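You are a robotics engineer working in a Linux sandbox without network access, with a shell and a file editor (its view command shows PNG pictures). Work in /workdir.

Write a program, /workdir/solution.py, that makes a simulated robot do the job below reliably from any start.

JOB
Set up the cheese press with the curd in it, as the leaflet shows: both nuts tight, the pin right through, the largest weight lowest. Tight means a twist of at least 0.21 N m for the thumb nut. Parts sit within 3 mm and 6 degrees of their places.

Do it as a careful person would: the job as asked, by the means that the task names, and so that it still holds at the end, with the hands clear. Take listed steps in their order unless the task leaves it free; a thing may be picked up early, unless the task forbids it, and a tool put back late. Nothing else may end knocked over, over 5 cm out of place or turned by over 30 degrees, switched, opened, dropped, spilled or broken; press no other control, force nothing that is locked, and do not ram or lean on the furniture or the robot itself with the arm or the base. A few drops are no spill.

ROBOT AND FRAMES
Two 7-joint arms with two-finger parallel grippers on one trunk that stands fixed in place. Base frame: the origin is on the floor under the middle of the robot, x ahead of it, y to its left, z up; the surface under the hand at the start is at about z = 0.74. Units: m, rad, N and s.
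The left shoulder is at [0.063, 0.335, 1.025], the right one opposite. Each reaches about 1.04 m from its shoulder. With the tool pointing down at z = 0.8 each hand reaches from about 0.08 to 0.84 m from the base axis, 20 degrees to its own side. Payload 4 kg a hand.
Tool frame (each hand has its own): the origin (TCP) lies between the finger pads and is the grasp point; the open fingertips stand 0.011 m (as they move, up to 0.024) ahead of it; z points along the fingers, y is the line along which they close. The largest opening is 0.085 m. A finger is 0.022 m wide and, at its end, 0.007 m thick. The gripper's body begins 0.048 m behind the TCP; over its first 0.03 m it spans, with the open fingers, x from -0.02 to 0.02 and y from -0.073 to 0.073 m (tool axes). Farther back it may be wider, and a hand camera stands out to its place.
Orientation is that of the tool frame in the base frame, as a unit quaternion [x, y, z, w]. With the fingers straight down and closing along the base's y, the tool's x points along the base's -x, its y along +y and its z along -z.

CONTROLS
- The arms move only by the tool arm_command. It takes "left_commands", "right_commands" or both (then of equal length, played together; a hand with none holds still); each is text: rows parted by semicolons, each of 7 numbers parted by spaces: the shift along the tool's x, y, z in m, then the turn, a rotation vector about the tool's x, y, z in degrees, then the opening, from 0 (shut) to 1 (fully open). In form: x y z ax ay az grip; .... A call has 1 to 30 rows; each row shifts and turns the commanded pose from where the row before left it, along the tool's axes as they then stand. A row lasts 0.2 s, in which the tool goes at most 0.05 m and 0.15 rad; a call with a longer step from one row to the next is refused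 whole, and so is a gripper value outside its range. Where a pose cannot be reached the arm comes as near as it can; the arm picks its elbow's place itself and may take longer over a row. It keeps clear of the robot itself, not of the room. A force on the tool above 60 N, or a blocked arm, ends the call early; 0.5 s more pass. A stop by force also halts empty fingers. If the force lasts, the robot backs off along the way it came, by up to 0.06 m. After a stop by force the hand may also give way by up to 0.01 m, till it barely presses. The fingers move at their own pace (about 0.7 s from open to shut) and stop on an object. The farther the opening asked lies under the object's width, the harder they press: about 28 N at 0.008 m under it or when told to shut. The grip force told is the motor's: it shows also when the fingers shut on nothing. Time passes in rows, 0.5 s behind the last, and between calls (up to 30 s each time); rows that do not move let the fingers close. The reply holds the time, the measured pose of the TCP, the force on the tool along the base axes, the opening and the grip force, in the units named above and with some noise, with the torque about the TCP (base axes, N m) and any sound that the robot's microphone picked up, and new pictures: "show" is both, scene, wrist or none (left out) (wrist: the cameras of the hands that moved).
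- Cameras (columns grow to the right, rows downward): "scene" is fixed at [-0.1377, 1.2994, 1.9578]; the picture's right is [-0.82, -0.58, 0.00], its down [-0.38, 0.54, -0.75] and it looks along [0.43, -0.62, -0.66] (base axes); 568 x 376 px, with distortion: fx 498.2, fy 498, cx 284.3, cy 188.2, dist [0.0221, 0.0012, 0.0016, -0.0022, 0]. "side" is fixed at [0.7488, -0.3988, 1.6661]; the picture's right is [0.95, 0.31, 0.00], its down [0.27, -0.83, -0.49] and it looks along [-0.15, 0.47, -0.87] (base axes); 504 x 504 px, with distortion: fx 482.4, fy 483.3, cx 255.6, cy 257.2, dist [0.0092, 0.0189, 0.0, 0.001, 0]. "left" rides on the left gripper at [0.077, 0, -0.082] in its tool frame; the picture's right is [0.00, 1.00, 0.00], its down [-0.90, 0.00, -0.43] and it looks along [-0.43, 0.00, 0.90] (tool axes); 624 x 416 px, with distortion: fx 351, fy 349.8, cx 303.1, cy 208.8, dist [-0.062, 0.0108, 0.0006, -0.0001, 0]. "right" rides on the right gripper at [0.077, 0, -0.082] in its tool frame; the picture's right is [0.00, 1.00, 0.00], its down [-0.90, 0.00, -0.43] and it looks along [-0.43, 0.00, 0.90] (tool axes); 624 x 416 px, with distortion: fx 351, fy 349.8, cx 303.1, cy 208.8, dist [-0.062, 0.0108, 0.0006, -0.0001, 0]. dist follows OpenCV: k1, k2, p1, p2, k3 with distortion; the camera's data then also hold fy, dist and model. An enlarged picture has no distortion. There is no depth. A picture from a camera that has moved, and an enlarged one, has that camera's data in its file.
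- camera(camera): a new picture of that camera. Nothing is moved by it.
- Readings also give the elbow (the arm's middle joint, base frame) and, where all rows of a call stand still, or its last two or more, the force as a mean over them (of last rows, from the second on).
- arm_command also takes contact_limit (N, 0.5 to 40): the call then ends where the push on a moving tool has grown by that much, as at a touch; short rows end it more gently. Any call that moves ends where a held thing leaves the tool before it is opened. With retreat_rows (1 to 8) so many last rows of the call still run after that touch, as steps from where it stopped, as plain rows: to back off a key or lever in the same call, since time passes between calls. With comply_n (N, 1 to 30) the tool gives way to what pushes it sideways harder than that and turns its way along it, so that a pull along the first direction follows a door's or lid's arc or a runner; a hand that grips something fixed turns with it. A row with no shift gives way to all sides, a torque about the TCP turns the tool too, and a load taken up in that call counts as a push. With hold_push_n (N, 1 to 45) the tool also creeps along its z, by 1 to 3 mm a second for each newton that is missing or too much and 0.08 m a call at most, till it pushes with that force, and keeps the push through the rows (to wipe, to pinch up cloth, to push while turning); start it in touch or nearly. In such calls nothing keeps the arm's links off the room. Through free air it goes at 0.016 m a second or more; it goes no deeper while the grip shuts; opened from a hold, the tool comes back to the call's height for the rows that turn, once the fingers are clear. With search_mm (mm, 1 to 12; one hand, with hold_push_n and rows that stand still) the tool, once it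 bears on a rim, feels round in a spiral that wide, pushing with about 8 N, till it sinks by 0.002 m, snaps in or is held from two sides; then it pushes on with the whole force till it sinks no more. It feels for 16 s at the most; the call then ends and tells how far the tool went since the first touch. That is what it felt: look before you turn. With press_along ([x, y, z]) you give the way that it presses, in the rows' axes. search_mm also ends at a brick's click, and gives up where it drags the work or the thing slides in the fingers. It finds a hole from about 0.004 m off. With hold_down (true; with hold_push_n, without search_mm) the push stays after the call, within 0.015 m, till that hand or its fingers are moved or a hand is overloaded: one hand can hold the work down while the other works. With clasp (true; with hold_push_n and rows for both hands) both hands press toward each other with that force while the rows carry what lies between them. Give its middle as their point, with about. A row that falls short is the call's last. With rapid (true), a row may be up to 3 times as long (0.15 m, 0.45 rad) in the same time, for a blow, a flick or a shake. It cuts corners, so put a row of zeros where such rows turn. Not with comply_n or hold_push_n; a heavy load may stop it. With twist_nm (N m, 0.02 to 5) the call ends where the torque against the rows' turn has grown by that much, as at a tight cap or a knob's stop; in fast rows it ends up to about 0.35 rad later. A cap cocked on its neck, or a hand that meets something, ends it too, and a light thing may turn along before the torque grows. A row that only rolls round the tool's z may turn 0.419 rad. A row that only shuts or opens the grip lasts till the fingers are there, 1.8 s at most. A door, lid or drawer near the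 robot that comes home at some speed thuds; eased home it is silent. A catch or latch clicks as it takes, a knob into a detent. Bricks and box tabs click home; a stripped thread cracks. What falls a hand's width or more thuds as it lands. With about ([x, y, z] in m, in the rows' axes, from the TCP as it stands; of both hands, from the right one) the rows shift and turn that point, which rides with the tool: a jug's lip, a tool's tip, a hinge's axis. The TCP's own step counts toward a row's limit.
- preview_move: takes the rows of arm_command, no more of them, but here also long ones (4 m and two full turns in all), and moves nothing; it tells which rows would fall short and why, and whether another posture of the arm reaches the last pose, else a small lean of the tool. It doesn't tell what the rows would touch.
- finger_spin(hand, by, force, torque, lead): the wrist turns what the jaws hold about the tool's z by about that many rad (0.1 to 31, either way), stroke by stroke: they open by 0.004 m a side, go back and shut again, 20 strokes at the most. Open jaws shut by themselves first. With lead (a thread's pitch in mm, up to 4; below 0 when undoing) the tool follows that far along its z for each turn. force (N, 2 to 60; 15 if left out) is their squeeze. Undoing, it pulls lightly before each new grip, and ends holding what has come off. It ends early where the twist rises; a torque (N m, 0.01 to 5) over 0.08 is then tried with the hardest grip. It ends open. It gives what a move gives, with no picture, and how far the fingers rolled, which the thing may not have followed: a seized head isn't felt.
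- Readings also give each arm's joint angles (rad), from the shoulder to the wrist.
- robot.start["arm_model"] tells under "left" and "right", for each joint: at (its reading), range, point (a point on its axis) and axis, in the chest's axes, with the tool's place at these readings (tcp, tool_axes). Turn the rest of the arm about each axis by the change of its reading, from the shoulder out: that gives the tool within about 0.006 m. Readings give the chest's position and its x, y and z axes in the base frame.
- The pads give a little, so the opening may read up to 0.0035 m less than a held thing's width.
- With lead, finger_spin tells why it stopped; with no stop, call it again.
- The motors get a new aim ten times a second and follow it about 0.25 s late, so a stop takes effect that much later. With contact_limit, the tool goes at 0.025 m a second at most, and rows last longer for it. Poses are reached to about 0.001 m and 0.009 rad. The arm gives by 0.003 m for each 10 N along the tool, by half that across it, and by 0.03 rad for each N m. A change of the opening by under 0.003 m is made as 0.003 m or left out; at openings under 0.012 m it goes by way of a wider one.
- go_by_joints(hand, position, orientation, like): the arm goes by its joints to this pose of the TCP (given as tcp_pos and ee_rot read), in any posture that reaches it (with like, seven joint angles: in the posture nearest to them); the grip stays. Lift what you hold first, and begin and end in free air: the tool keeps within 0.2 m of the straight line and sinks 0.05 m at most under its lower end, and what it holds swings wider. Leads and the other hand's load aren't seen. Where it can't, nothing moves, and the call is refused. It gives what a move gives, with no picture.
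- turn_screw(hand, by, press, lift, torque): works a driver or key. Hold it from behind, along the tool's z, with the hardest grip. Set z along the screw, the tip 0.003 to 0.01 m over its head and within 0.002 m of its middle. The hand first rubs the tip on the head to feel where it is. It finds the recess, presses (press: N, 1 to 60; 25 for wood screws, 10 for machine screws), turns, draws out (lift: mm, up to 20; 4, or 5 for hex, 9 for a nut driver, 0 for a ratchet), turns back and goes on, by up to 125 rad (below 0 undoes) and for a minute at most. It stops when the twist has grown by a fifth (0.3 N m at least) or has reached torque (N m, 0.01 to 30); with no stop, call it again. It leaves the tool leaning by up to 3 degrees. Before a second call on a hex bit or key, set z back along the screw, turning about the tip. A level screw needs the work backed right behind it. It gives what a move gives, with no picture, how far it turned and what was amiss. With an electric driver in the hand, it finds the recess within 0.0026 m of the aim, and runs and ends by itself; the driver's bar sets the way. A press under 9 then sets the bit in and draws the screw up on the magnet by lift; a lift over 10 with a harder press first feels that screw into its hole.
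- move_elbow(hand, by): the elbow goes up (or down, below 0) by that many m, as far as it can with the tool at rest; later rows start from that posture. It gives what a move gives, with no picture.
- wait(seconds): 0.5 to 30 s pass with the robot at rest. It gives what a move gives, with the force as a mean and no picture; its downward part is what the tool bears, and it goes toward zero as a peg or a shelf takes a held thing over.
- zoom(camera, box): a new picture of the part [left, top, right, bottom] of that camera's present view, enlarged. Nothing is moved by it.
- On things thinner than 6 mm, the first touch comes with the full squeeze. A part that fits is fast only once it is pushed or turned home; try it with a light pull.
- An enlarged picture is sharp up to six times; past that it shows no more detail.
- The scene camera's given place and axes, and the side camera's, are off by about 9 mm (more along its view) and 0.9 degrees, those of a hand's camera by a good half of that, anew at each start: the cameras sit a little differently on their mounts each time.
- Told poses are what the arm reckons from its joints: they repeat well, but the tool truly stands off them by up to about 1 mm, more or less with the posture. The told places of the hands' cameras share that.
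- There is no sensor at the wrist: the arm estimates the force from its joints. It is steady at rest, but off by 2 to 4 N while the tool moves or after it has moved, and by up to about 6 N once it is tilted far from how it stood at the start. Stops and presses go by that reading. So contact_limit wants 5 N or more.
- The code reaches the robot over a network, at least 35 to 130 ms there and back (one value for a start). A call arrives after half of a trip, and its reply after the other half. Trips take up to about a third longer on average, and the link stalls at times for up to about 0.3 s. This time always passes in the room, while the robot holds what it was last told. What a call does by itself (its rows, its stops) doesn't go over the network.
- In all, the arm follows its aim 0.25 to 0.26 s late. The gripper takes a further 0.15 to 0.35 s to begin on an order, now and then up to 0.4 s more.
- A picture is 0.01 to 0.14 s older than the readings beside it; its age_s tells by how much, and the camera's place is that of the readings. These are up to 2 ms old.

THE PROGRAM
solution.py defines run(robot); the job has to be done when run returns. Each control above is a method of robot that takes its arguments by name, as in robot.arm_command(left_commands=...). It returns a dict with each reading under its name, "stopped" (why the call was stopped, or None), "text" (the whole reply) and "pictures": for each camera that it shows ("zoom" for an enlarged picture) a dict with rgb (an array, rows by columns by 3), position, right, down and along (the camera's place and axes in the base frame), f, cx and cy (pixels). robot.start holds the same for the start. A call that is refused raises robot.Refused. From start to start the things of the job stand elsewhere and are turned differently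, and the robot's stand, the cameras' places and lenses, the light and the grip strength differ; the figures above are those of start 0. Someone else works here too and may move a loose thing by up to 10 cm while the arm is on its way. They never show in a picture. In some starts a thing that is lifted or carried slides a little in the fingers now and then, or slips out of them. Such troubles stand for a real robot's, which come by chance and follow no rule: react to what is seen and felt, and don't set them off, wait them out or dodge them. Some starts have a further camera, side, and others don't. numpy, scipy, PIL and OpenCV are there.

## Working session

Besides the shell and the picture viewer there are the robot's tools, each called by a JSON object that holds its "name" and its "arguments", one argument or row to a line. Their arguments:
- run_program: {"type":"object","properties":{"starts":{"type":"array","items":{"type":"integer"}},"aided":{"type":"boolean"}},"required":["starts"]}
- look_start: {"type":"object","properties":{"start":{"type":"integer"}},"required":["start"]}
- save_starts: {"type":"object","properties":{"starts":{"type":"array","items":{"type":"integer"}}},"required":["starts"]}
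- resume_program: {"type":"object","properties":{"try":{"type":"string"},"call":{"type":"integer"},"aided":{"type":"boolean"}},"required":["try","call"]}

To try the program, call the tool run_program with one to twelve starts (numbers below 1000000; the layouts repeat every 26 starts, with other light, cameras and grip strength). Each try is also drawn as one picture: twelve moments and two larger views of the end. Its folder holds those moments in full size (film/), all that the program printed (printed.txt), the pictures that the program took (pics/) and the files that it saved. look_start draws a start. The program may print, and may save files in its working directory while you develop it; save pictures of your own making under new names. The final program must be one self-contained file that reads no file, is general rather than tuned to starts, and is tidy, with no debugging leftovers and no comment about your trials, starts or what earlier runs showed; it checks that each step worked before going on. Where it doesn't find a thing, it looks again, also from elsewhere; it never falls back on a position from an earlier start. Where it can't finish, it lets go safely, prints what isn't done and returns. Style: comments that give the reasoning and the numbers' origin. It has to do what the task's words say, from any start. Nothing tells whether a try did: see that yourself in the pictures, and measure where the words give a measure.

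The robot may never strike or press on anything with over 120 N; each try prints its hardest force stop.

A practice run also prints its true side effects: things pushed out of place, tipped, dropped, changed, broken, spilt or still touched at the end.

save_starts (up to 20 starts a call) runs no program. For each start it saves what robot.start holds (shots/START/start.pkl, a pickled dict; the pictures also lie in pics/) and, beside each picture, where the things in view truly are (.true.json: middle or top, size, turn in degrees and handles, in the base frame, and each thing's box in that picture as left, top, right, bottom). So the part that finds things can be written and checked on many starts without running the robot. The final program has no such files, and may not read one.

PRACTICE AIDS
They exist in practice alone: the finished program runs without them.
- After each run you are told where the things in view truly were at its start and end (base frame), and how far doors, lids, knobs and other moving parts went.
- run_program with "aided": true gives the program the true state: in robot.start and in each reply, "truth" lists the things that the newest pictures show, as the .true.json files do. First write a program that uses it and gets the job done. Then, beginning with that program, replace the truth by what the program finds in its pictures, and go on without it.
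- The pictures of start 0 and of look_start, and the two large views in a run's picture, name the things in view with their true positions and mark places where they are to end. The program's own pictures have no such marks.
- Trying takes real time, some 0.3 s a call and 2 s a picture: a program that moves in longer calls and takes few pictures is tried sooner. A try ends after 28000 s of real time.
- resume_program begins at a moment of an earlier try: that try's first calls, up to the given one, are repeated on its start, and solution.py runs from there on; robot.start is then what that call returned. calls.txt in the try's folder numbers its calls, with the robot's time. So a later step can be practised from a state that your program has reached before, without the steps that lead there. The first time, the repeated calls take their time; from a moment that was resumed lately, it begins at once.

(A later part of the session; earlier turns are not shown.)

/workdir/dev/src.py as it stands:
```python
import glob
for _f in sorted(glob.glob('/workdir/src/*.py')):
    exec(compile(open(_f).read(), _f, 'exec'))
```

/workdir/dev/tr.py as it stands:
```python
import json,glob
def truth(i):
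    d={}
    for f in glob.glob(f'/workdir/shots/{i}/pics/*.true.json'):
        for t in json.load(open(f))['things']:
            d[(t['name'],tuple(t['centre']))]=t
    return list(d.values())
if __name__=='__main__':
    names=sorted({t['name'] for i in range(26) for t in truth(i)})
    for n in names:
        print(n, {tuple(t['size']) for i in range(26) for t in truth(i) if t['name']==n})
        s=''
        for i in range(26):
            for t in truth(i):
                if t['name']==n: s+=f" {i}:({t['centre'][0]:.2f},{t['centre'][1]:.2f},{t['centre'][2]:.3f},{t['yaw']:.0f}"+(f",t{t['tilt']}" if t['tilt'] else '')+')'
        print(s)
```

```bash
cd /workdir; cat src/40_hand.py src/50_plan.py
```

```text
# ---------------------------------------------------------------- hands

OPEN = 85 * MM
UPPER_ARM, FOREARM, WRIST = 0.421, 0.314, 0.31  # from the arm model; WRIST is from the wrist's centre to the TCP
LONGEST_STRETCH = 0.724  # shoulder to wrist; 11 mm short of the straight arm
LARGEST_BEND = 112 * DEG  # the wrist bends 117 degrees
LARGEST_ROLL = 160 * DEG  # the last joint turns 175 degrees either way


class Trouble(Exception):
    """A step did not go as it should."""


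def fingertip(width):
    """How far the fingertips stand ahead of the TCP: the pads swing on links of 57 mm."""
    return math.sqrt((57.15 * MM) ** 2 - (width / 2 - 4.9 * MM) ** 2) - 32.5 * MM


@functools.lru_cache(maxsize=None)
def hand_shape(opening, margin, whole=True):
    """The hand in its tool frame at an opening in mm, or only what stands before its own camera.

    The margin thickens all but the pads, whose place is known best.
    """
    shape = Shape(5)
    half, tip = opening / 2, fingertip(opening * MM) / MM

    def block(xs, ys, zs):
        shape.box(*((min(span) - margin, max(span) + margin) for span in (xs, ys, zs)))

    # The linkage widens from just behind the pad to its knuckle.
    heel, knuckle = np.array([half + 32, tip - 40]), np.array([63 + opening / 7.5, -58 - opening / 4])
    for side in (-1, 1):
        shape.box((-11, 11), (side * half, side * (half + 7.5)), (tip - 38, tip))
        shape.box((-8, 8), (side * (half + 7), side * (half + 13.5)), (tip - 38, tip - 5))
        block((-14, 14), (side * (half + margin), side * (half + 22)), (tip - 50, tip - 34))
        for k in range(3):
            z = (heel + (knuckle - heel) * k / 3)[1]
            y = max((heel + (knuckle - heel) * (k + 1) / 3)[0], heel[0])
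            block((-19, 19), (side * (half * (2 - k) / 3 + margin), side * y), (-100, z))
    block((-30, 30), (-42, 42), (-100, -48))  # palm
    if whole:
        block((-38, 38), (-38, 38), (-200, -100))  # wrist
        block((-54, -30), (-20, 20), (-122, -83))  # plug
        block((38, 99), (-16, 16), (-124, -80))  # camera on its stalk
        block((34, 77), (-48, 48), (-171, -137))  # bar on the wrist
    return shape


def pad_edges():
    """The edges of the open pads that the hand's own camera sees sharply (mm, tool frame)."""
    shape = Shape(0.5)
    for side in (-1, 1):
        def at(x, y, z):
            return x, side * (42.55 + y), 10 + z

        shape.box((-11, 11), (side * 42.55, side * 49.55), (-27, 7), edges=False)
        for y in (0.98, 6.05):
            shape.line(at(12.1, y, -36), at(12.1, y, -5))
        shape.line(at(12.1, 1.5, -37.8), at(12.1, 7, -37.8)).line(at(9.5, 1.5, -0.66), at(9.5, 7, -0.66))
        shape.line(at(-11, 0, -35), at(-11, 0, -5)).line(at(-7, -0.13, 0), at(7, -0.13, 0))
    return shape


def pointing(along, heading):
    """Orientation of a tool along a direction: leaned there from straight down with its x at a heading."""
    axis = np.cross(-Z, along)
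    lean = spin(axis * math.atan2(np.linalg.norm(axis), -along[2]) / max(np.linalg.norm(axis), 1e-9))
    return lean @ spin(Z * heading) @ np.diag([1.0, -1.0, -1.0])


def camera_pose(picture):
    u, _, vt = np.linalg.svd(np.c_[picture["right"], picture["down"], picture["along"]])
    return frame(picture["position"], u @ vt)


class Hand:
    """One arm with its gripper and its camera."""

    def __init__(self, robot, side):
        self.robot, self.side = robot, side
        self.note(robot.start)
        model = robot.start["arm_model"][side]
        chest = frame(robot.start["chest position"], np.array(robot.start["chest axes"]).T)
        self.shoulder = apply(chest, [*model["point"][0][:2], model["point"][1][2]])
        self.roll_sign = np.sign(np.dot(model["axis"][6], model["tool_axes"][2]))
        self.lens = robot.start["pictures"][side]
        self.picture_size = np.array(self.lens["rgb"].shape[1::-1])
        self.told_mount = inverse(self.pose) @ camera_pose(self.lens)
        self.mount = self.told_mount
        self.opening = min(self.width, OPEN)  # what the fingers were last told
        self.load = None  # shape and pose in the tool frame of what they hold

    def note(self, reply):
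        def reading(name):
            return np.array(reply[f"{self.side}_{name}"], float)

        self.reply = reply
        self.pose = frame(reading("tcp_pos"), Rotation.from_quat(reading("ee_rot")).as_matrix())
        self.force, self.torque = reading("ft_force"), reading("wrist_torque")
        self.width, self.squeeze = float(reading("gripper_width")), float(reading("grasp_force"))
        self.joints = reading("joint angles")

    # ------------------------------------------------------------ reach

    def posture(self, pose):
        """Stretch, bend of the wrist and roll that a tool pose asks of this arm with its elbow up.

        The roll is zero with the camera on the side away from the shoulder.
        """
        along = pose[:3, 2]
        reach = pose[:3, 3] - WRIST * along - self.shoulder
        stretch, heading = np.linalg.norm(reach), math.atan2(reach[1], reach[0])
        corner = (FOREARM ** 2 + stretch ** 2 - UPPER_ARM ** 2) / (2 * FOREARM * stretch)
        slope = math.asin(reach[2] / stretch) - math.acos(min(1.0, max(-1.0, corner)))
        forearm = spin(Z * heading) @ [math.cos(slope), 0, math.sin(slope)]
        return stretch, math.acos(forearm @ along), yaw_of(pointing(along, heading).T @ pose[:3, :3])

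    def strain(self, pose):
        """What a pose costs this arm; infinite where it is out of reach."""
        stretch, bend, roll = self.posture(pose)
        if not 0.27 < stretch < LONGEST_STRETCH or bend > LARGEST_BEND or abs(roll) > LARGEST_ROLL:
            return math.inf
        return (max(stretch - 0.69, 0) / 0.02) ** 2 + (max(abs(roll) - 120 * DEG, 0) / (30 * DEG)) ** 2

    def between(self, start, goal):
        """The tool's pose at a share of the way; it swings round the side on which the last joint can follow."""
        change = goal[:3, :3] @ start[:3, :3].T
        swing = math.atan2(change[1, 0] - change[0, 1], change[0, 0] + change[1, 1])
        if abs(swing) > 20 * DEG:
            joint = self.roll_sign * self.joints[6]
            roll = self.posture(start)[2]
            if gap(start, self.pose) < 0.3 and abs(roll) > 130 * DEG:
                roll = joint + wrap(roll - joint)
            headings = [math.atan2(*(pose[:3, 3] - WRIST * pose[:3, 2] - self.shoulder)[1::-1]) for pose in (start, goal)]
            expected = headings[1] - headings[0] - (self.posture(goal)[2] - roll)
            swing = expected + wrap(swing - expected)
        rest = turn_of(start[:3, :3].T @ spin(-Z * swing) @ goal[:3, :3])

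        def at(share):
            return frame(start[:3, 3] + share * (goal[:3, 3] - start[:3, 3]),
                         spin(Z * swing * share) @ start[:3, :3] @ spin(rest * share))

        return at, abs(swing) + np.linalg.norm(rest)

    # ------------------------------------------------------------ moves

    def play(self, poses, **options):
        """Send a row for each pose; tell why the robot stopped, if it did."""
        rows, last = [], self.pose
        for pose in poses:
            step, last = inverse(last) @ pose, pose
            rows.append(" ".join(f"{v:.5f}" for v in (*step[:3, 3], *turn_of(step) / DEG, self.opening / OPEN)))
        for first in range(0, len(rows), 30):
            self.note(self.robot.arm_command(**{f"{self.side}_commands": "; ".join(rows[first:first + 30])}, **options))
            if self.reply["stopped"]:
                break
        return self.reply["stopped"]

    def move(self, *goals, step=0.04, **options):
        """Go through poses in rows of at most step; a last still row lets the lagging arm catch up."""
        poses = [self.pose]
        for goal in goals:
            at, angle = self.between(poses[-1], goal)
            count = math.ceil(max(gap(poses[-1], goal) / step, angle / 0.14, 1))
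            poses += [at((k + 1) / count) for k in range(count)]
        return self.play(poses[1:] + poses[-1:], **options)

    def settle(self, goal, within=0.35 * MM):
        """Friction leaves the joints up to a millimetre short; asking again for the rest makes that up."""
        for _ in range(3):
            if gap(self.pose, goal) < within and np.linalg.norm(turn_of(inverse(self.pose) @ goal)) < 0.25 * DEG:
                break
            self.move(goal)

    def grip(self, opening):
        """A row that only moves the fingers lasts until they are there."""
        self.opening = min(max(opening, 0), OPEN)
        self.play([self.pose])

    # ------------------------------------------------------------ camera

    def fingers(self):
        return hand_shape(round(self.width / MM), 1, False)

    def view(self, picture):
        view = View(picture, self.pose @ self.mount)
        view.screens.append((self.fingers(), self.pose))
        return view

    def pixels(self, tool, points):
        """Where points would show in the plain picture from a tool pose, and their pixels per metre."""
        local = apply(inverse(tool @ self.mount), points)
        scale = self.lens["f"] / np.maximum(local[:, 2:], 0.02)
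        return [self.lens["cx"], self.lens["cy"]] + local[:, :2] * scale, scale

    def picture(self):
        return self.view(self.robot.camera(camera=self.side)["pictures"][self.side])

    def enlarged(self, box):
        return self.robot.zoom(camera=self.side, box=[int(v) for v in box])["pictures"]["zoom"]

    def look(self, points, margin):
        """A picture enlarged on these points and a margin round them."""
        pixels, scale = self.pixels(self.pose, points)
        size = self.picture_size
        low, high = np.clip([(pixels - margin * scale).min(0), (pixels + margin * scale).max(0)], 0, size)
        span = size * max(((high - low) / size).max(), 1 / 6)
        corner = np.clip((low + high - span) / 2, 0, size - span)
        return self.view(self.enlarged([*corner, *(corner + span)]))

    def calibrate(self):
        """The camera sits some millimetres off its told place; the open pads in its picture show how."""
        if self.width < OPEN - MM:
            self.grip(OPEN)
        size = np.tile(self.picture_size, 2)
        boxes = [(0.06, 0.615, 0.445, 1), (0.53, 0.615, 0.915, 1)]
        sights = [(View(self.enlarged(size * box), self.told_mount), pad_edges()) for box in boxes]
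        fit = locate(sights, np.eye(4), Freedom(np.eye(3) * 14 * MM), keep=5)
        fit = refine(sights, fit.pose, Freedom(np.eye(3) * 2 * MM, np.eye(3) * 0.02), (), (8, 6, 4, 3, 2, 2, 1.5, 1, 1))
        if fit.support < 0.6:
            raise Trouble(f"the {self.side} camera does not show its fingers")
        self.mount = inverse(fit.pose) @ self.told_mount
        return fit
# ---------------------------------------------------------------- choosing a grip

TABLE_TOP = (Shape().box((300, 1200), (-750, 750), (-30, 0), edges=False), level(Z * TABLE))
OVER_POSTS = TABLE + 0.17  # a carried part passes over the studs with its underside at this height

Grip = collections.namedtuple("Grip", "hand held take put cost")  # held is the part's pose in the tool frame


def pinch(part, spot, lean, flipped, downs):
    """The tool's pose in the part's frame, as deep as the fingertips may go.

    downs holds pairs of a direction in the part's frame and how far the fingertips may pass the spot that way.
    """
    along = spin(Y * lean) @ part.down
    across = np.cross(Y, along)
    # A leaning pad is moved sideways so that its lower corner, which reaches deepest, covers the spot.
    aside = -np.clip(across @ downs[-1][0] * 14 * MM, -6 * MM, 6 * MM) if part.down[2] else 0
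    past = min(12 * MM, *((dip - aside * (across @ down) - 11 * MM * abs(across @ down)) / max(along @ down, 0.3)
                          for down, dip in downs))
    sign = -1 if flipped else 1
    origin = spot + (past - fingertip(part.width)) * along + aside * across
    return frame(origin, np.c_[sign * across, sign * Y, along])


def alike(name, pose):
    """Poses of a part that cannot be told from this one; for a lying round part, those with y level."""
    if name not in ROUND:
        return [pose]
    if abs(pose[2, 2]) > 0.9:
        return [pose @ level(0, turn) for turn in np.arange(24) * 15 * DEG]
    return [pose @ level(0, math.atan2(-pose[2, 1], -pose[2, 0]) + turn) for turn in (0, math.pi)]


def crowding(tool, opening, others):
    """What it costs to bring the open hand to a pose from above; infinite where it would touch something."""
    shape = hand_shape(round(opening / MM), 2)
    if clearance(shape, tool, others, 2 * MM) < 1.2 * MM:
        return math.inf
    # Lifted a little, the hand is clear of what lies under it and only its neighbours count.
    return 3 * (1 - clearance(shape, shifted(tool, 8 * MM * Z), others, 7 * MM) / (7 * MM)) ** 2


def best_grip(hands, name, start, goals, others, seated=True, limit=math.inf):
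    """The hand and grip that take a part from where it lies to one of some poses at the least cost."""
    part, shape = PARTS[name], SHAPES[name]
    starts = alike(name, start)
    floor = apply(start, shape.wires)[:, 2].min()
    leans = np.arange(-90, 91, 7.5) * DEG
    options = []
    for (rank, spot), lean, flipped in itertools.product(enumerate(part.spots), leans, (False, True)):
        if abs(lean) > part.lean or (flipped and name in ROUND and part.down[2] and not spot[1]):
            continue
        # A lying part has its own down, which limits the fingertips as well.
        for group in [starts] if abs(start[2, 2]) > 0.9 else [[pose] for pose in starts]:
            downs = [(-group[0][2, :3], apply(group[0], spot)[2] - floor - 2.3 * MM), (part.down, part.dip)]
            tool = pinch(part, spot, lean, flipped, downs)
            for hand in hands:
                ends = [[(pose, *effort(hand, pose @ tool, rise(pose))) for pose in poses] for poses, rise in (
                    (group, lambda pose: 0.07 * Z), (goals, lambda pose: way_out(part, pose, seated)))]
                takes, puts = ([end for end in side if end[1] < math.inf] for side in ends)
                for (take, take_cost, take_roll), (put, put_cost, put_roll) in itertools.product(takes, puts):
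                    cost = take_cost + put_cost + 0.4 * rank + 0.25 * (take_roll - put_roll) ** 2
                    options.append((cost, hand, tool, take, put))

    known = {}

    def crowded(pose, tool, back=0 * Z):
        key = (id(pose), id(tool), back.any())
        if key not in known:
            known[key] = crowding(shifted(pose @ tool, back), part.opening, [*others, (shape, shifted(pose, back))])
        return known[key]

    best = Grip(None, None, None, None, limit)
    for cost, hand, tool, take, put in sorted(options, key=lambda option: option[0]):
        if cost >= best.cost:
            break
        cost += crowded(take, tool)
        if cost < best.cost:
            cost += crowded(put, tool, -put[:3, :3] @ part.way * part.early * seated)
        if cost < best.cost:
            best = Grip(hand, inverse(tool), take, put, cost)
    return best


def way_out(part, pose, seated):
    """The shift from a part's place to the farthest point of its way there."""
    if not seated:
        return 0.07 * Z
    back = -pose[:3, :3] @ part.way * (part.depth + 0.01)
    return back + Z * max(OVER_POSTS - pose[2, 3] - back[2], 0.015)


def effort(hand, tool, rise):
    """What a tool pose and the way to it cost an arm, and the roll that it asks."""
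    if tool[2, 2] > -math.cos(56 * DEG):
        return math.inf, 0
    # With the camera on the upper side it looks down on the work and stays clear of the table.
    lean = math.acos(min(1.0, -tool[2, 2])) * (1 if tool[2, 0] > -0.01 else 1.4)
    cost = (lean / (20 * DEG)) ** 2 + max(hand.strain(tool), hand.strain(shifted(tool, rise)))
    return cost, hand.posture(tool)[2]
```

```bash
cd /workdir; cat src/60_bench.py src/70_job.py; cat dev/x_job.py dev/log.py dev/trace.py dev/build.sh
```

```text
# ---------------------------------------------------------------- the bench

AREA = ((0.28, -0.7), (1.15, 0.75))  # what of the table the arms can reach or come near
# Large things are sought first, since their edges would mislead the search for small ones.
SOUGHT = ["base", "leaflet", "rail", "arm", "dish", "mould", "saucer", "curd", "follower", "holder", "large weight",
          "middle weight", "plunger", "first nut", "second nut", "small weight", "pin"]
OBSTACLES = {"leaflet", "holder", "saucer"}


def resting(name, turn=None, floor=TABLE):
    """The pose of a thing that lies turned on a level floor."""
    pose = frame(turn=turn)
    return shifted(pose, Z * (floor - apply(pose, SHAPES[name].wires)[:, 2].min()))


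def lying(slope=0):
    """The turn that lays a round thing on its side, with its z rising by a slope in degrees."""
    return spin(Y * (90 - slope) * DEG)


def rests(name):
    """The ways in which a thing may be lying at the start."""
    if name == "leaflet":
        return [frame(Z * (TABLE + 11 * MM), spin(-Y * 55 * DEG))]
    if name == "curd":
        return [resting(name, floor=TABLE + 5 * MM)]  # on its saucer
    if name == "pin":  # on the table, leaning on its holder, or in its cradle
        return [resting(name, lying()), resting(name, lying(20)), resting(name, lying(), TABLE + 12.5 * MM)]
    return [resting(name)]


def upright(pose):
    return abs(pose[2, 2]) > 0.995


def sliding(name, pose, shift, turn):
    """The freedom of a thing that stands on something level; one that lies or leans may also rise and dip."""
    shifts, turns = [X * shift, Y * shift], [] if name in ROUND and upright(pose) else [Z * turn]
    if name in PARTS and not upright(pose):
        shifts.append(Z * 3 * MM)
        turns.append(unit(np.cross(Z, pose[:3, 2])) * 6 * DEG)
    return Freedom(shifts, turns, SHAPES[name].middle)


class Bench:
    """The hands and what they know of the things on the table."""

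    def __init__(self, robot):
        self.hands = [Hand(robot, side) for side in ("left", "right")]
        self.poses = {}  # of all things that are not in a hand

    def others(self, *but):
        return [(SHAPES[name], pose) for name, pose in self.poses.items() if name not in but]

    # ------------------------------------------------------------ getting about

    def room(self, hand, tool, enough):
        """How near the hand and its load would come to anything."""
        others = [TABLE_TOP, *self.others()]
        least = clearance(hand_shape(round(hand.width / MM), 0), tool, others, enough)
        return min(least, clearance(hand.load[0], tool @ hand.load[1], others, enough)) if hand.load else least

    def travel(self, hand, goal):
        """Go to a pose straight up, across and straight down, no higher than it takes to pass everything."""
        margin = 18 * MM
        at, angle = hand.between(hand.pose, goal)
        count = math.ceil(max(gap(hand.pose, goal) / 0.02, angle / 0.1, 1))
        poses, lifts = [at(k / count) for k in range(count + 1)], np.zeros(count + 1)
        for k, pose in enumerate(poses):
            while (room := self.room(hand, shifted(pose, Z * lifts[k]), margin)) < margin:
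                lifts[k] += max(margin - room, 8 * MM)
        lifts = ndimage.maximum_filter1d(lifts, 3)
        for a, b in itertools.combinations(range(count + 1), 2):  # no dips between two heights
            lifts[a:b + 1] = np.maximum(lifts[a:b + 1], np.linspace(lifts[a], lifts[b], b - a + 1))
        way = [shifted(pose, Z * lift) for pose, lift in zip(poses, lifts)]
        stopped = hand.move(way[0], *way[:1] * bool(lifts[0]), *way[1:-1][::-1][1::2][::-1], way[-1], goal, step=0.048)
        if stopped or gap(hand.pose, goal) > 6 * MM:
            raise Trouble(f"the {hand.side} hand did not get through: {stopped or hand.reply['text'][-300:]}")

    def park(self, hand):
        side = np.sign(hand.shoulder[1])
        goal = frame(hand.shoulder + (0.26, side * 0.23, 0.03), pointing(-Z, side * 0.4))
        if gap(hand.pose, goal) > 0.02:
            self.travel(hand, goal)

    def use(self, hand):
        """One arm works at a time."""
        for other in self.hands:
            if other is not hand:
                self.park(other)

    def vantage(self, hand, tool, marks):
        """A pose, turned like a tool pose, from which the camera sees most of some points close up."""
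        best, best_score = None, -math.inf
        for distance, pitch, side in itertools.product((0.165, 0.2, 0.25, 0.3), (19, 10, 28), (0, -14, 14)):
            ray = unit([-math.tan(pitch * DEG), math.tan(side * DEG), 1])
            pose = frame(marks.mean(0) - tool[:3, :3] @ (hand.mount[:3, 3] + distance * ray), tool[:3, :3])
            handicap = distance + abs(pitch - 19) / 300 + abs(side) / 300
            if 1 - handicap < best_score or hand.strain(pose) == math.inf:
                continue
            screens = [*self.others(), (hand.fingers(), pose), *([(hand.load[0], pose @ hand.load[1])] if hand.load else [])]
            pixels = hand.pixels(pose, marks)[0]
            seen = in_sight(apply(pose, hand.mount[:3, 3]), marks + 3 * MM * Z, screens, MM)
            score = np.mean(seen & ((pixels > 20) & (pixels < hand.picture_size - 20)).all(1)) - handicap
            if score > best_score and self.room(hand, pose, 20 * MM) >= 20 * MM:
                best, best_score = pose, score
        if best is None:
            raise Trouble(f"the {hand.side} camera has no place to look from")
        return best

    # ------------------------------------------------------------ finding things

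    def overhead(self, hand, x, y, height):
        """A picture taken straight down from over a place."""
        self.use(hand)
        camera = frame((x, y, TABLE + height), np.c_[-Y, -X, -Z])
        self.travel(hand, camera @ inverse(hand.mount))
        return hand.picture()

    def find(self, name, views, ways, area=AREA):
        """The best fit of a thing to the pictures, among the given ways of lying."""
        shape, known = SHAPES[name], self.others(name, "saucer")
        edges = [(view, *unexplained(view, known)) for view in views]
        fits = []
        for rest in ways:
            for guess in votes(edges, shape, rest, area, name in ROUND and upright(rest), 5):
                freedom = sliding(name, guess, 8 * MM, 3 * DEG)
                pose = locate([(view, shape) for view in views], guess, freedom, known, 1).pose
                # Pictures from far apart disagree by a millimetre or two, so each is scored by itself.
                scores = [refine([(view, shape)], pose, Freedom([X * MM, Y * MM]), known, (2, 1.5, 1.2)) for view in views]
                seen = sum(score.seen for score in scores)
                fits.append(Fit(pose, sum(score.support * score.seen for score in scores) / (seen + 60), seen))
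        return max(fits, key=lambda fit: fit.support, default=Fit(None, 0.0, 0))

    def survey(self):
        """Eight pictures from 0.44 m up cover the table so that each place shows in several."""
        views = []
        for hand in self.hands:
            side = np.sign(hand.shoulder[1])
            views += [self.overhead(hand, x, side * y + 0.03, 0.44)
                      for x, y in ((0.5, 0.43), (0.73, 0.43), (0.73, 0.14), (0.5, 0.14))]
        for name in SOUGHT:
            fit = self.find(name, views, rests(name))
            trace("survey", name, fit)
            if fit.support > 0.4:
                self.poses[name] = fit.pose

    def measure(self, name, view, shift, turn=5 * DEG, extra=()):
        """Correct a thing's pose by a close picture; tell whether it is seen there."""
        pose = self.poses[name]
        fit = locate([(view, SHAPES[name])], pose, sliding(name, pose, shift, turn), [*self.others(name), *extra])
        trace("measure", name, fit, pose, view, [*self.others(name), *extra])
        if fit.support > 0.5 and fit.seen > 25:
            self.poses[name] = fit.pose
        return self.poses[name] is fit.pose
# ---------------------------------------------------------------- the job

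def seat_of(bench, name):
    part = PARTS[name]
    return bench.poses[part.on] @ part.seat


def keep_turn(name, pose, like):
    """The pose among those that look the same which is turned most like another."""
    if name not in ROUND:
        return pose
    change = pose[:3, :3].T @ like[:3, :3]
    return pose @ level(0, math.atan2(change[1, 0] - change[0, 1], change[0, 0] + change[1, 1]))


def plan(bench, name):
    """The grip for a part's next move, and whether that move ends on its seat."""
    start, goals = bench.poses[name], alike(name, seat_of(bench, name))
    others = [TABLE_TOP, *bench.others(name)]
    direct = best_grip(bench.hands, name, start, goals, others)
    best, limit = direct, direct.cost - 5  # setting it down on the way has to be worth the trouble
    if limit > 0:
        for stop in stops(bench, name):
            onward = best_grip(bench.hands, name, stop, goals, others, True, limit)
            if onward.hand:
                first = best_grip(bench.hands, name, start, alike(name, stop), others, False, limit - onward.cost)
                if first.hand:
                    best, limit = first, first.cost + onward.cost
    if not best.hand:
        raise Trouble(f"neither hand can get at the {name}")
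    return best, best is direct


def stops(bench, name):
    """Free places on the table, in the middle of the arms' reach, where a part can be set down."""
    shape, others = SHAPES[name], bench.others(name)
    rest = resting(name, lying() if name == "pin" else None)
    rest = shifted(rest, -apply(rest, shape.middle) * [1, 1, 0])
    middle = np.array([0.5, bench.poses["base"][1, 3]])
    places = sorted(itertools.product(np.arange(0.4, 0.66, 0.02), np.arange(-0.3, 0.42, 0.02)),
                    key=lambda place: np.linalg.norm(place - middle))
    for yaw in [0] if name in ROUND and upright(rest) else np.arange(12) * 30 * DEG:
        for place in places:
            pose = level([*place, 0], yaw) @ rest
            if (bench.table.find_simplex(apply(pose, shape.wires[::5])[:, :2]) >= 0).all() \
                    and clearance(shape, pose, others, 30 * MM) >= 30 * MM:
                yield pose
                break


def in_hand(hand, name, view, others):
    """Measure how a part lies between the pads; it can slide along them and swing about the closing line."""
    shape, held = hand.load
    tool = hand.pose
    pivot = apply(inverse(held), Z * (fingertip(hand.width) - 5 * MM))
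    x, y, z = tool[:3, :3].T
    slight = Freedom([x * MM, y * MM, z * MM], [y * DEG, x * DEG], pivot)
    wide = Freedom([x * 8 * MM, z * 8 * MM], [y * 14 * DEG], pivot)
    fit = refine([(view, shape)], tool @ held, slight, others, (8, 6, 4, 3, 2, 1.5, 1.2))
    slid = refine([(view, shape)], locate([(view, shape)], tool @ held, wide, others).pose, slight, others)
    fit = slid if slid.support > fit.support + 0.03 else fit
    trace("held", name, fit, tool @ held, view, others, tool)
    if fit.support < 0.4:
        raise Trouble(f"the {name} is not seen between the fingers")
    hand.load = (shape, inverse(tool) @ fit.pose)


def pick(bench, name, grip):
    hand, part, shape = grip.hand, PARTS[name], SHAPES[name]

    def tool():
        return keep_turn(name, bench.poses[name], grip.take) @ inverse(grip.held)

    def look(shift):
        if not bench.measure(name, hand.look(apply(bench.poses[name], shape.wires[::5]), shift), shift):
            raise Trouble(f"the {name} is not where it was")

    bench.use(hand)
    hand.grip(part.opening)
    top = shape.wires[apply(bench.poses[name], shape.wires)[:, 2] > apply(bench.poses[name], shape.middle)[2]]
    bench.travel(hand, bench.vantage(hand, tool(), apply(bench.poses[name], top[::7])))
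    look(10 * MM)
    above = 22 * MM
    while bench.room(hand, shifted(tool(), above * Z), 12 * MM) < 12 * MM and above < 60 * MM:
        above += 4 * MM
    bench.travel(hand, shifted(tool(), above * Z))
    look(4 * MM)
    stopped = hand.move(shifted(tool(), (above - 6 * MM) * Z), tool(), step=4 * MM, contact_limit=7)
    if stopped:
        hand.move(shifted(hand.pose, above * Z))
        raise Trouble(f"the fingers met something beside the {name}")
    hand.settle(tool(), 0.6 * MM)
    trace("at", name, hand, tool())
    held = inverse(hand.pose) @ keep_turn(name, bench.poses[name], grip.take)
    held[1, 3] = grip.held[1, 3]  # the pads centre it
    hand.grip(part.width - (3 if name == "curd" else 12) * MM)
    trace("shut", name, hand, tool())
    if not -5 * MM < hand.width - part.width < 2.5 * MM:
        hand.grip(part.opening)
        raise Trouble(f"the fingers did not close on the {name}")
    hand.load = (shape, held)
    del bench.poses[name]
    if hand.move(shifted(hand.pose, 25 * MM * Z), step=8 * MM):
        raise Trouble(f"the {name} did not come up")


def let_go(bench, name, hand):
    bench.poses[name] = hand.pose @ hand.load[1]
    hand.load = None
    hand.grip(PARTS[name].opening)


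def slide_in(hand, goal, way):
    """Go on to a pose with care, slowest at first and at last; tell how far short of it a touch came."""
    length = (goal[:3, 3] - hand.pose[:3, 3]) @ way
    left, poses = length, []
    while left > 0:
        left = max(left - (2 * MM if length - left < 9 * MM or left < 7 * MM else 5 * MM), 0)
        poses.append(shifted(goal, -left * way))
    hand.play(poses + [goal], contact_limit=7)
    return (goal[:3, 3] - hand.pose[:3, 3]) @ way


def set_down(bench, name, grip):
    hand = grip.hand
    bench.travel(hand, shifted(grip.put, 25 * MM * Z) @ inverse(hand.load[1]))
    in_hand(hand, name, hand.look(apply(hand.pose @ hand.load[1], hand.load[0].wires[::5]), 8 * MM), bench.others())
    slide_in(hand, shifted(grip.put, -MM * Z) @ inverse(hand.load[1]), -Z)
    let_go(bench, name, hand)
    bench.poses[name] = grip.put


def put_in(bench, name, grip):
    hand, part = grip.hand, PARTS[name]

    def seat():
        return keep_turn(name, seat_of(bench, name), grip.put)

    def way():
        return seat()[:3, :3] @ part.way

    def tool(back):
        return shifted(seat(), -back * way()) @ inverse(hand.load[1])

    def look(shift):
        marks = apply(bench.poses[part.on], part.marks)
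        carried = apply(hand.pose @ hand.load[1], hand.load[0].wires[::5])
        view = hand.look(np.vstack([marks, carried]), 8 * MM)
        in_hand(hand, name, view, bench.others())
        if shift and not bench.measure(part.on, view, shift, 2 * DEG, [(hand.load[0], hand.pose @ hand.load[1])]):
            raise Trouble(f"the {part.on} is not where it was")

    bench.travel(hand, bench.vantage(hand, tool(0), apply(bench.poses[part.on], part.marks)))
    look(5 * MM)
    bench.travel(hand, tool(part.depth + 12 * MM))
    look(0)
    hand.move(tool(part.depth + 4 * MM), step=4 * MM)
    hand.settle(tool(part.depth + 4 * MM))
    trace("over", name, hand, tool(part.depth + 4 * MM))
    if "nut" in name:
        return screw_on(bench, name, hand, tool)
    goal = tool(part.early or -1 * MM)
    short = slide_in(hand, goal, way())
    trace("in", name, hand, goal, short)
    if short > 3 * MM:
        raise Trouble(f"the {name} stuck {short / MM:.0f} mm short of its seat")
    let_go(bench, name, hand)
    bench.poses[name] = seat()


def check(bench, name, hand):
    shape = SHAPES[name]
    hand.move(shifted(hand.pose, 45 * MM * Z), step=0.015)
    view = hand.look(apply(bench.poses[name], shape.wires[::5]), 8 * MM)
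    if not bench.measure(name, view, 3 * MM, 2 * DEG):
        print(name, "not seen on its seat")


def assemble(bench, name):
    for _ in range(3):
        grip, direct = plan(bench, name)
        trace("plan", name, grip, direct)
        pick(bench, name, grip)
        if direct:
            put_in(bench, name, grip)
            return check(bench, name, grip.hand)
        set_down(bench, name, grip)


def begin(robot):
    bench = Bench(robot)
    for hand in bench.hands:
        hand.calibrate()
        hand.move(shifted(hand.pose, 0.06 * Z))
    bench.survey()
    bench.table = Delaunay(np.vstack([apply(pose, shape.wires)[:, :2] for shape, pose in bench.others()]))
    return bench
def screw_on(bench, name, hand, tool):
    raise Trouble('nut')

def run(robot):
    robot = _T['robot'] = Log(robot)
    try:
        bench = begin(robot)
        for name in PARTS:
            assemble(bench, name)
    except Trouble as e:
        print('TROUBLE', e)
    finally:
        import pickle
        pickle.dump((bench.poses, [(h.mount, h.load and h.load[1]) for h in bench.hands]), open('state.pkl', 'wb'))
        robot.save()

class Log:
    """Development only: records every call and reply."""
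    def __init__(self, robot):
        self._r = robot; self.start = robot.start; self.Refused = robot.Refused; self.log = []; self.n = 0
    def __getattr__(self, name):
        f = getattr(self._r, name)
        def call(**kw):
            try:
                r = f(**kw)
            except self._r.Refused as e:
                self.log.append((name, kw, {'refused': str(e)})); raise
            d = dict(r)
            if d.get('pictures'):
                d['pictures'] = {c: {k: (v if k != 'rgb' else cv2.imencode('.jpg', v, [cv2.IMWRITE_JPEG_QUALITY, 97, cv2.IMWRITE_JPEG_SAMPLING_FACTOR, cv2.IMWRITE_JPEG_SAMPLING_FACTOR_444])[1]) for k, v in p.items()} for c, p in d['pictures'].items()}
            self.log.append((name, kw, d))
            return r
        return call
    def save(self):
        import pickle
        pickle.dump({'start': self.start, 'log': self.log}, open('log.pkl', 'wb'))
_T = {'n': 0, 'robot': None}
def trace(kind, name, *a):
    f1 = lambda v: '[' + ' '.join(f'{x:.1f}' for x in v) + ']'
    R = _T['robot']; pre = f"#{len(R.log)} {kind} {name}:"
    if kind == 'survey':
        f = a[0]; print(pre, f'{f.support:.2f} {f.seen}', f1(f.pose[:3, 3] / MM), f'yaw {yaw_of(f.pose) / DEG:.0f} tilt {tilt_of(f.pose) / DEG:.0f}')
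    elif kind in ('measure', 'held'):
        f, guess, view, others = a[:4]; B = a[4][:3, :3].T if kind == 'held' else np.eye(3); c = SHAPES[name].middle
        print(pre, f'{f.support:.2f} {f.seen}', f1(B @ (apply(f.pose, c) - apply(guess, c)) / MM), f1(B @ turn_of(f.pose @ inverse(guess)) / DEG), f'z {f.pose[2, 3] / MM - 740:.1f} tilt {tilt_of(f.pose) / DEG:.1f}')
        im = view.rgb[:, :, ::-1].copy(); _, px, an = outline(view, SHAPES[name], f.pose, others)
        if len(px) and len(view.edgels[0]):
            off, far, _ = matches(view, px, an)
            for (x, y), d, o in zip(px, far, off):
                cv2.circle(im, (int(x * 16), int(y * 16)), 16, (0, 255, 0) if d < 4 and abs(o) < 1.5 else (255, 0, 255), -1, cv2.LINE_AA, 4)
        cv2.putText(im, f'{pre} {f.support:.2f}', (4, 16), 0, .55, (0, 0, 255), 2)
        _T['n'] += 1; cv2.imwrite(f"t{_T['n']:03d}_{len(R.log)}_{kind}_{name.replace(' ', '')}.jpg", im)
    elif kind == 'plan':
        g = a[0]; T = g.put @ inverse(g.held); K = g.take @ inverse(g.held)
        print(pre, g.hand.side, 'direct' if a[1] else 'relay', f'cost {g.cost:.1f} lean {math.acos(min(1, -T[2, 2])) / DEG:.0f}', 'take', f1(np.array(g.hand.posture(K)) / [MM, DEG, DEG]), 'put', f1(np.array(g.hand.posture(T)) / [MM, DEG, DEG]))
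    else:
        h, goal = a[:2]
        print(pre, f"t {h.reply['time']:.0f} off", f1((h.pose - goal)[:3, 3] / MM), f1(turn_of(h.pose @ inverse(goal)) / DEG), 'F', f1(h.force), f'w {h.width / MM:.1f} sq {h.squeeze:.0f}', h.reply['stopped'] or '', *[f'{x / MM:.1f}' for x in a[2:]])
#!/bin/bash
# build.sh [extra files]: concatenates src (and dev-only extras) into solution.py
cd /workdir
python - "$@" <<'P'
import sys,glob
open('solution.py','w').write('\n\n\n'.join(open(f).read().strip('\n') for f in sorted(glob.glob('src/*.py'))+sys.argv[1:]).replace('\n\n\n# ------','\n\n\n# ------')+'\n')
P
python -m py_compile solution.py && wc -l solution.py
```

```bash
cd /workdir; ls; ls runs; ls runs/013_start19 | head -50; cat runs/013_start19/printed.txt; cat dev/ld.py dev/geo.py dev/t_plan.py
```

```text
__pycache__
dev
pics
runs
shots
solution.py
src
start0
003_start2
004_start0
005_start0
006_start0
007_start15
008_start15
009_start15
010_start15
010_start19
010_start2
011_start0
011_start17
012_start0
012_start17
012_start18
012_start2
012_start4
012_start7
013_start19
014_start19
015_start19
calls.txt
film
film.png
log.pkl
pics
printed.txt
solution.py
state.pkl
t001_30_measure_dish.jpg
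t002_32_measure_dish.jpg
t003_38_held_dish.jpg
t004_38_measure_base.jpg
t005_40_held_dish.jpg
t006_48_measure_dish.jpg
t007_51_measure_mould.jpg
t008_53_measure_mould.jpg
t009_61_held_mould.jpg
t010_61_measure_dish.jpg
t011_63_held_mould.jpg
t012_71_measure_mould.jpg
t013_75_measure_curd.jpg
t014_77_measure_curd.jpg
t015_85_held_curd.jpg
#26 survey base: 0.77 4665 [590.3 88.3 740.0] yaw -89 tilt 0
#26 survey leaflet: 0.69 485 [776.3 91.8 751.0] yaw -3 tilt 55
#26 survey rail: 0.72 1986 [422.3 50.9 740.0] yaw -86 tilt 0
#26 survey arm: 0.86 2190 [479.4 184.3 740.0] yaw -90 tilt 0
#26 survey dish: 0.66 1983 [430.3 299.3 740.0] yaw 0 tilt 0
#26 survey mould: 0.61 1515 [508.1 432.7 740.0] yaw 0 tilt 0
#26 survey saucer: 0.55 647 [646.1 330.4 740.0] yaw 0 tilt 0
#26 survey curd: 0.54 1165 [646.4 330.6 745.0] yaw 0 tilt 0
#26 survey follower: 0.79 1641 [724.8 497.7 740.0] yaw 0 tilt 0
#26 survey holder: 0.65 3185 [650.7 -209.7 740.0] yaw -90 tilt 0
#26 survey large weight: 0.68 1634 [593.3 -369.6 740.0] yaw 0 tilt 0
#26 survey middle weight: 0.65 1085 [557.1 -238.1 740.0] yaw 0 tilt 0
#26 survey plunger: 0.78 901 [721.9 67.9 740.0] yaw 0 tilt 0
#26 survey first nut: 0.74 1215 [569.6 -130.8 740.0] yaw 0 tilt 0
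#26 survey second nut: 0.66 458 [359.2 79.7 740.0] yaw 0 tilt 0
#26 survey small weight: 0.67 725 [468.6 -288.5 740.0] yaw 0 tilt 0
#26 survey pin: 0.50 1242 [734.1 -259.5 748.4] yaw 178 tilt 89
#26 plan dish: left direct cost 0.6 lean 0 take [406.0 27.9 45.2] put [627.7 59.8 66.4]
#30 measure dish: 0.65 1045 [0.2 -0.6 0.0] [0.0 0.0 0.0] z 0.0 tilt 0.0
#32 measure dish: 0.62 846 [-0.4 0.1 0.0] [0.0 0.0 0.0] z 0.0 tilt 0.0
#34 at dish: t 82 off [-0.4 -0.2 -0.3] [-0.0 -0.1 -0.1] F [0.4 -0.9 1.2] w 14.0 sq 0 
#35 shut dish: t 83 off [-0.6 0.1 -0.3] [0.1 0.1 0.3] F [-0.2 -1.0 1.1] w 4.3 sq 19 
#38 held dish: 0.82 715 [-0.6 -0.0 0.4] [0.2 1.3 0.0] z 81.9 tilt 1.3
#38 measure base: 0.89 353 [0.9 -0.5 0.0] [0.0 0.0 -0.1] z 0.0 tilt 0.0
#40 held dish: 0.86 616 [-0.0 -0.0 0.1] [0.2 -0.1 -0.0] z 31.4 tilt 0.2
#44 over dish: t 95 off [0.3 0.6 0.1] [0.0 0.1 -0.2] F [-1.1 -1.0 -1.4] w 4.3 sq 19 
#45 in dish: t 97 off [0.1 -0.4 0.9] [-0.2 0.2 -0.2] F [-0.8 -0.1 3.5] w 4.3 sq 19  0.9
#48 measure dish: 0.76 652 [0.3 -0.5 0.0] [0.0 0.0 0.0] z 15.0 tilt 0.0
#48 plan mould: left direct cost 0.0 lean 0 take [466.0 37.8 28.0] put [591.9 56.3 34.5]
#51 measure mould: 0.88 781 [-0.3 -0.6 0.0] [0.0 0.0 0.0] z 0.0 tilt 0.0
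#53 measure mould: 0.75 796 [-0.1 -0.1 0.0] [0.0 0.0 0.0] z 0.0 tilt 0.0
#57 at mould: t 113 off [-0.2 -0.8 0.1] [0.0 0.0 -0.1] F [0.8 -0.6 1.2] w 81.1 sq 0 
#58 shut mould: t 114 off [-0.1 -0.8 0.0] [0.0 0.0 -0.1] F [0.8 -0.5 1.2] w 66.7 sq 22 
#61 held mould: 0.75 448 [-0.1 -0.0 -0.5] [-0.1 -0.0 -0.0] z 122.5 tilt 0.2
#61 measure dish: 0.90 761 [-0.1 -0.7 0.0] [0.0 0.0 0.0] z 15.0 tilt 0.0
#63 held mould: 0.73 439 [0.1 -0.0 -0.6] [0.3 0.0 0.0] z 36.6 tilt 0.1
#67 over mould: t 126 off [-0.4 0.5 0.6] [-0.0 -0.1 -0.1] F [-0.3 -0.7 0.1] w 66.7 sq 22 
#68 in mould: t 128 off [-0.4 0.0 1.9] [-0.0 -0.1 -0.1] F [-0.7 0.0 5.7] w 66.7 sq 21  1.9
#71 measure mould: 0.80 708 [-0.3 0.2 0.0] [0.0 0.0 0.0] z 19.0 tilt 0.0
#71 plan curd: left direct cost 0.0 lean 0 take [591.4 54.5 -104.9] put [591.8 56.4 -100.5]
#75 measure curd: 0.88 315 [0.0 -0.3 0.0] [0.0 0.0 0.0] z 5.0 tilt 0.0
#77 measure curd: 0.83 316 [-0.2 -0.1 0.0] [0.0 0.0 0.0] z 5.0 tilt 0.0
#81 at curd: t 147 off [-0.4 -0.2 0.4] [0.1 0.1 -0.0] F [1.0 0.8 1.0] w 72.2 sq 0 
#82 shut curd: t 148 off [-0.3 0.1 -0.7] [0.2 0.0 -0.0] F [1.1 0.9 1.3] w 53.4 sq 1 
#85 held curd: 0.09 226 [-14.0 -0.2 0.5] [0.1 -11.9 -0.0] z 132.6 tilt 12.1
TROUBLE the curd is not seen between the fingers
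import pickle, numpy as np, cv2
from scipy.spatial.transform import Rotation as Rot
def load(run):
    import glob
    d=pickle.load(open(glob.glob(f'/workdir/runs/{run}*/log.pkl')[0],'rb'))
    pics=[]; last=d['start']
    for i,(name,kw,r) in enumerate(d['log']):
        if 'left_tcp_pos' in r: last=r
        for c,p in (r.get('pictures') or {}).items():
            p=dict(p); p['rgb']=cv2.imdecode(p['rgb'],1); p['hand']=kw.get('camera',c); p['kind']=c; p['call']=i+1; p['read']=last; p['kw']=kw
            pics.append(p)
    return d,pics
import sys; sys.path.insert(0,'/workdir/dev')
from ld import *
exec(open('/workdir/dev/src.py').read())
from tr import truth
np.set_printoptions(precision=2,suppress=True,linewidth=200)
NOM=frame([0.0768,0,-0.0809],spin(-25.535*DEG*Y)@np.array([[0,-1,0],[1,0,0],[0,0,1.]]))
def told(p):
    R=np.c_[p['right'],p['down'],p['along']]; u,_,vt=np.linalg.svd(R); R=u@vt@NOM[:3,:3].T
    return frame(p['read'][p['hand']+'_tcp_pos'],Rotation.from_quat(p['read'][p['hand']+'_ee_rot']).as_matrix())
def mount(q): return NOM@frame(np.array(q[:3])*MM,spin(np.array(q[3:])*DEG))
def mkview(p,q):
    if 'view' not in p: p['view']=View(p,np.eye(4)); p['tool']=told(p)
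    v=p['view']; v.pose=p['tool']@mount(q); v.back=inverse(v.pose); v.eye=v.pose[:3,3]
    return v
def draw(v,items,sc=1):
    im=cv2.resize(v.rgb[:,:,::-1],None,fx=sc,fy=sc,interpolation=cv2.INTER_CUBIC)
    for sh,pose,*o in items:
        _,px,an=outline(v,sh,pose,*o)
        if not len(px): continue
        off,far,_=matches(v,px,an)
        for (x,y),f,o in zip(px,far,off):
            cv2.circle(im,(int(((x+.5)*sc-.5)*16),int(((y+.5)*sc-.5)*16)),14,(0,255,0) if f<3 and abs(o)<1 else (255,0,255),-1,cv2.LINE_AA,4)
    return im
def grid(ims,cols,name='/workdir/dev/v.png',sc=1):
    H,W=int(ims[0].shape[0]*sc),int(ims[0].shape[1]*sc)
    a=[cv2.resize(i,(W,H),interpolation=cv2.INTER_AREA) for i in ims]
    while len(a)%cols: a.append(np.zeros_like(a[0]))
    cv2.imwrite(name,np.vstack([np.hstack(a[i:i+cols]) for i in range(0,len(a),cols)]))
def triang(vs,pxs):
    A=np.zeros((3,3));b=np.zeros(3)
    for v,px in zip(vs,pxs):
        d=unit(v.pose[:3,:3]@np.r_[(px-v.centre)/v.f,1]); M=np.eye(3)-np.outer(d,d); A+=M;b+=M@v.eye
    return np.linalg.solve(A,b)
def onplane(v,px,o,n):
    d=v.pose[:3,:3]@np.r_[(np.array(px)-v.centre)/v.f,1]; return v.eye+d*((o-v.eye)@n)/(d@n)

def mountof(d,pics,h):
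    class R:
        start=d['start']
        def __init__(s): s.z=[p for p in pics if p['hand']==h][:2]
        def zoom(s,**k): return {'pictures':{'zoom':s.z.pop(0)}}
    H=Hand(R(),h); H.calibrate(); return H.mount
def viewof(p,M):
    T=told(p); v=View(p,T@M[p['hand']]); v.screens.append((hand_shape(round(p['read'][p['hand']+'_gripper_width']/MM),1,False),T)); return v
TN={'base':'cheese press base','dish':'whey dish','mould':'cheese mould','curd':'round of curd','follower':'wooden follower','rail':'head rail','first nut':'thumb nut','second nut':'thumb nut','plunger':'press plunger','arm':'press arm','pin':'pivot pin','large weight':'large iron weight','middle weight':'middle iron weight','small weight':'small iron weight','holder':'pin holder','saucer':'curd saucer'}
CENTRE={'base':(20,0,72.5),'rail':(-27.5,0,32.5),'arm':(137,0,29),'pin':(0,0,12)}
def miss(name,pose,tr):
    c=apply(pose,np.array(CENTRE.get(name,(0,0,0)))*MM)
    return min((np.hypot(*(c[:2]-t['centre'][:2]))*1000 for t in tr if t['name']==TN.get(name)),default=-1)
exec(open('/workdir/dev/geo.py').read())
import time,sys
def layout(i):
    W={}; tr=sorted(truth(i),key=lambda t:-t['centre'][1]); nuts=['first nut','second nut']
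    for t in tr:
        n=[k for k,v in TN.items() if v==t['name']][0]
        if 'nut' in n: n=nuts.pop(0)
        R=spin(Z*t['yaw']*DEG)
        if n=='pin':
            R=R@spin(X*t['tilt']*DEG)@np.c_[-Z,-X,Y]; W[n]=frame(np.array(t['centre'])-R@[0,0,.012],R)
            W[n][2,3]+=max(0,TABLE-apply(W[n],SHAPES[n].wires)[:,2].min())
        else:
            c=np.array(CENTRE.get(n,(0,0,0)))*MM*[1,1,0]; W[n]=frame(np.r_[t['centre'][:2],TABLE+.005*(n=='curd')]-R@c,R)
    return W
class R: pass
if __name__=='__main__':
  for i in map(int,sys.argv[1:]) if len(sys.argv)>1 else range(26):
    r=R(); r.start=pickle.load(open(f'/workdir/shots/{i}/start.pkl','rb')); H=[Hand(r,s) for s in ('left','right')]
    W=layout(i); o=f'{i:2d}'; t0=time.time()
    for n,p in PARTS.items():
        seat=W[p.on]@p.seat
        g=best_grip(H,n,W[n],alike(n,seat),[TABLE_TOP]+[(SHAPES[k],v) for k,v in W.items() if k!=n])
        if g.hand: T=g.put@inverse(g.held); o+=f" {n[:3]} {g.hand.side[0].upper()}{math.acos(min(1,-T[2,2]))/DEG*np.sign(T[2,0]+.01):3.0f} {g.cost:4.1f}"
        else: o+=f" {n[:3]} ---------"
        W[n]=seat
    print(o,'%.0fs'%(time.time()-t0),flush=True)
```

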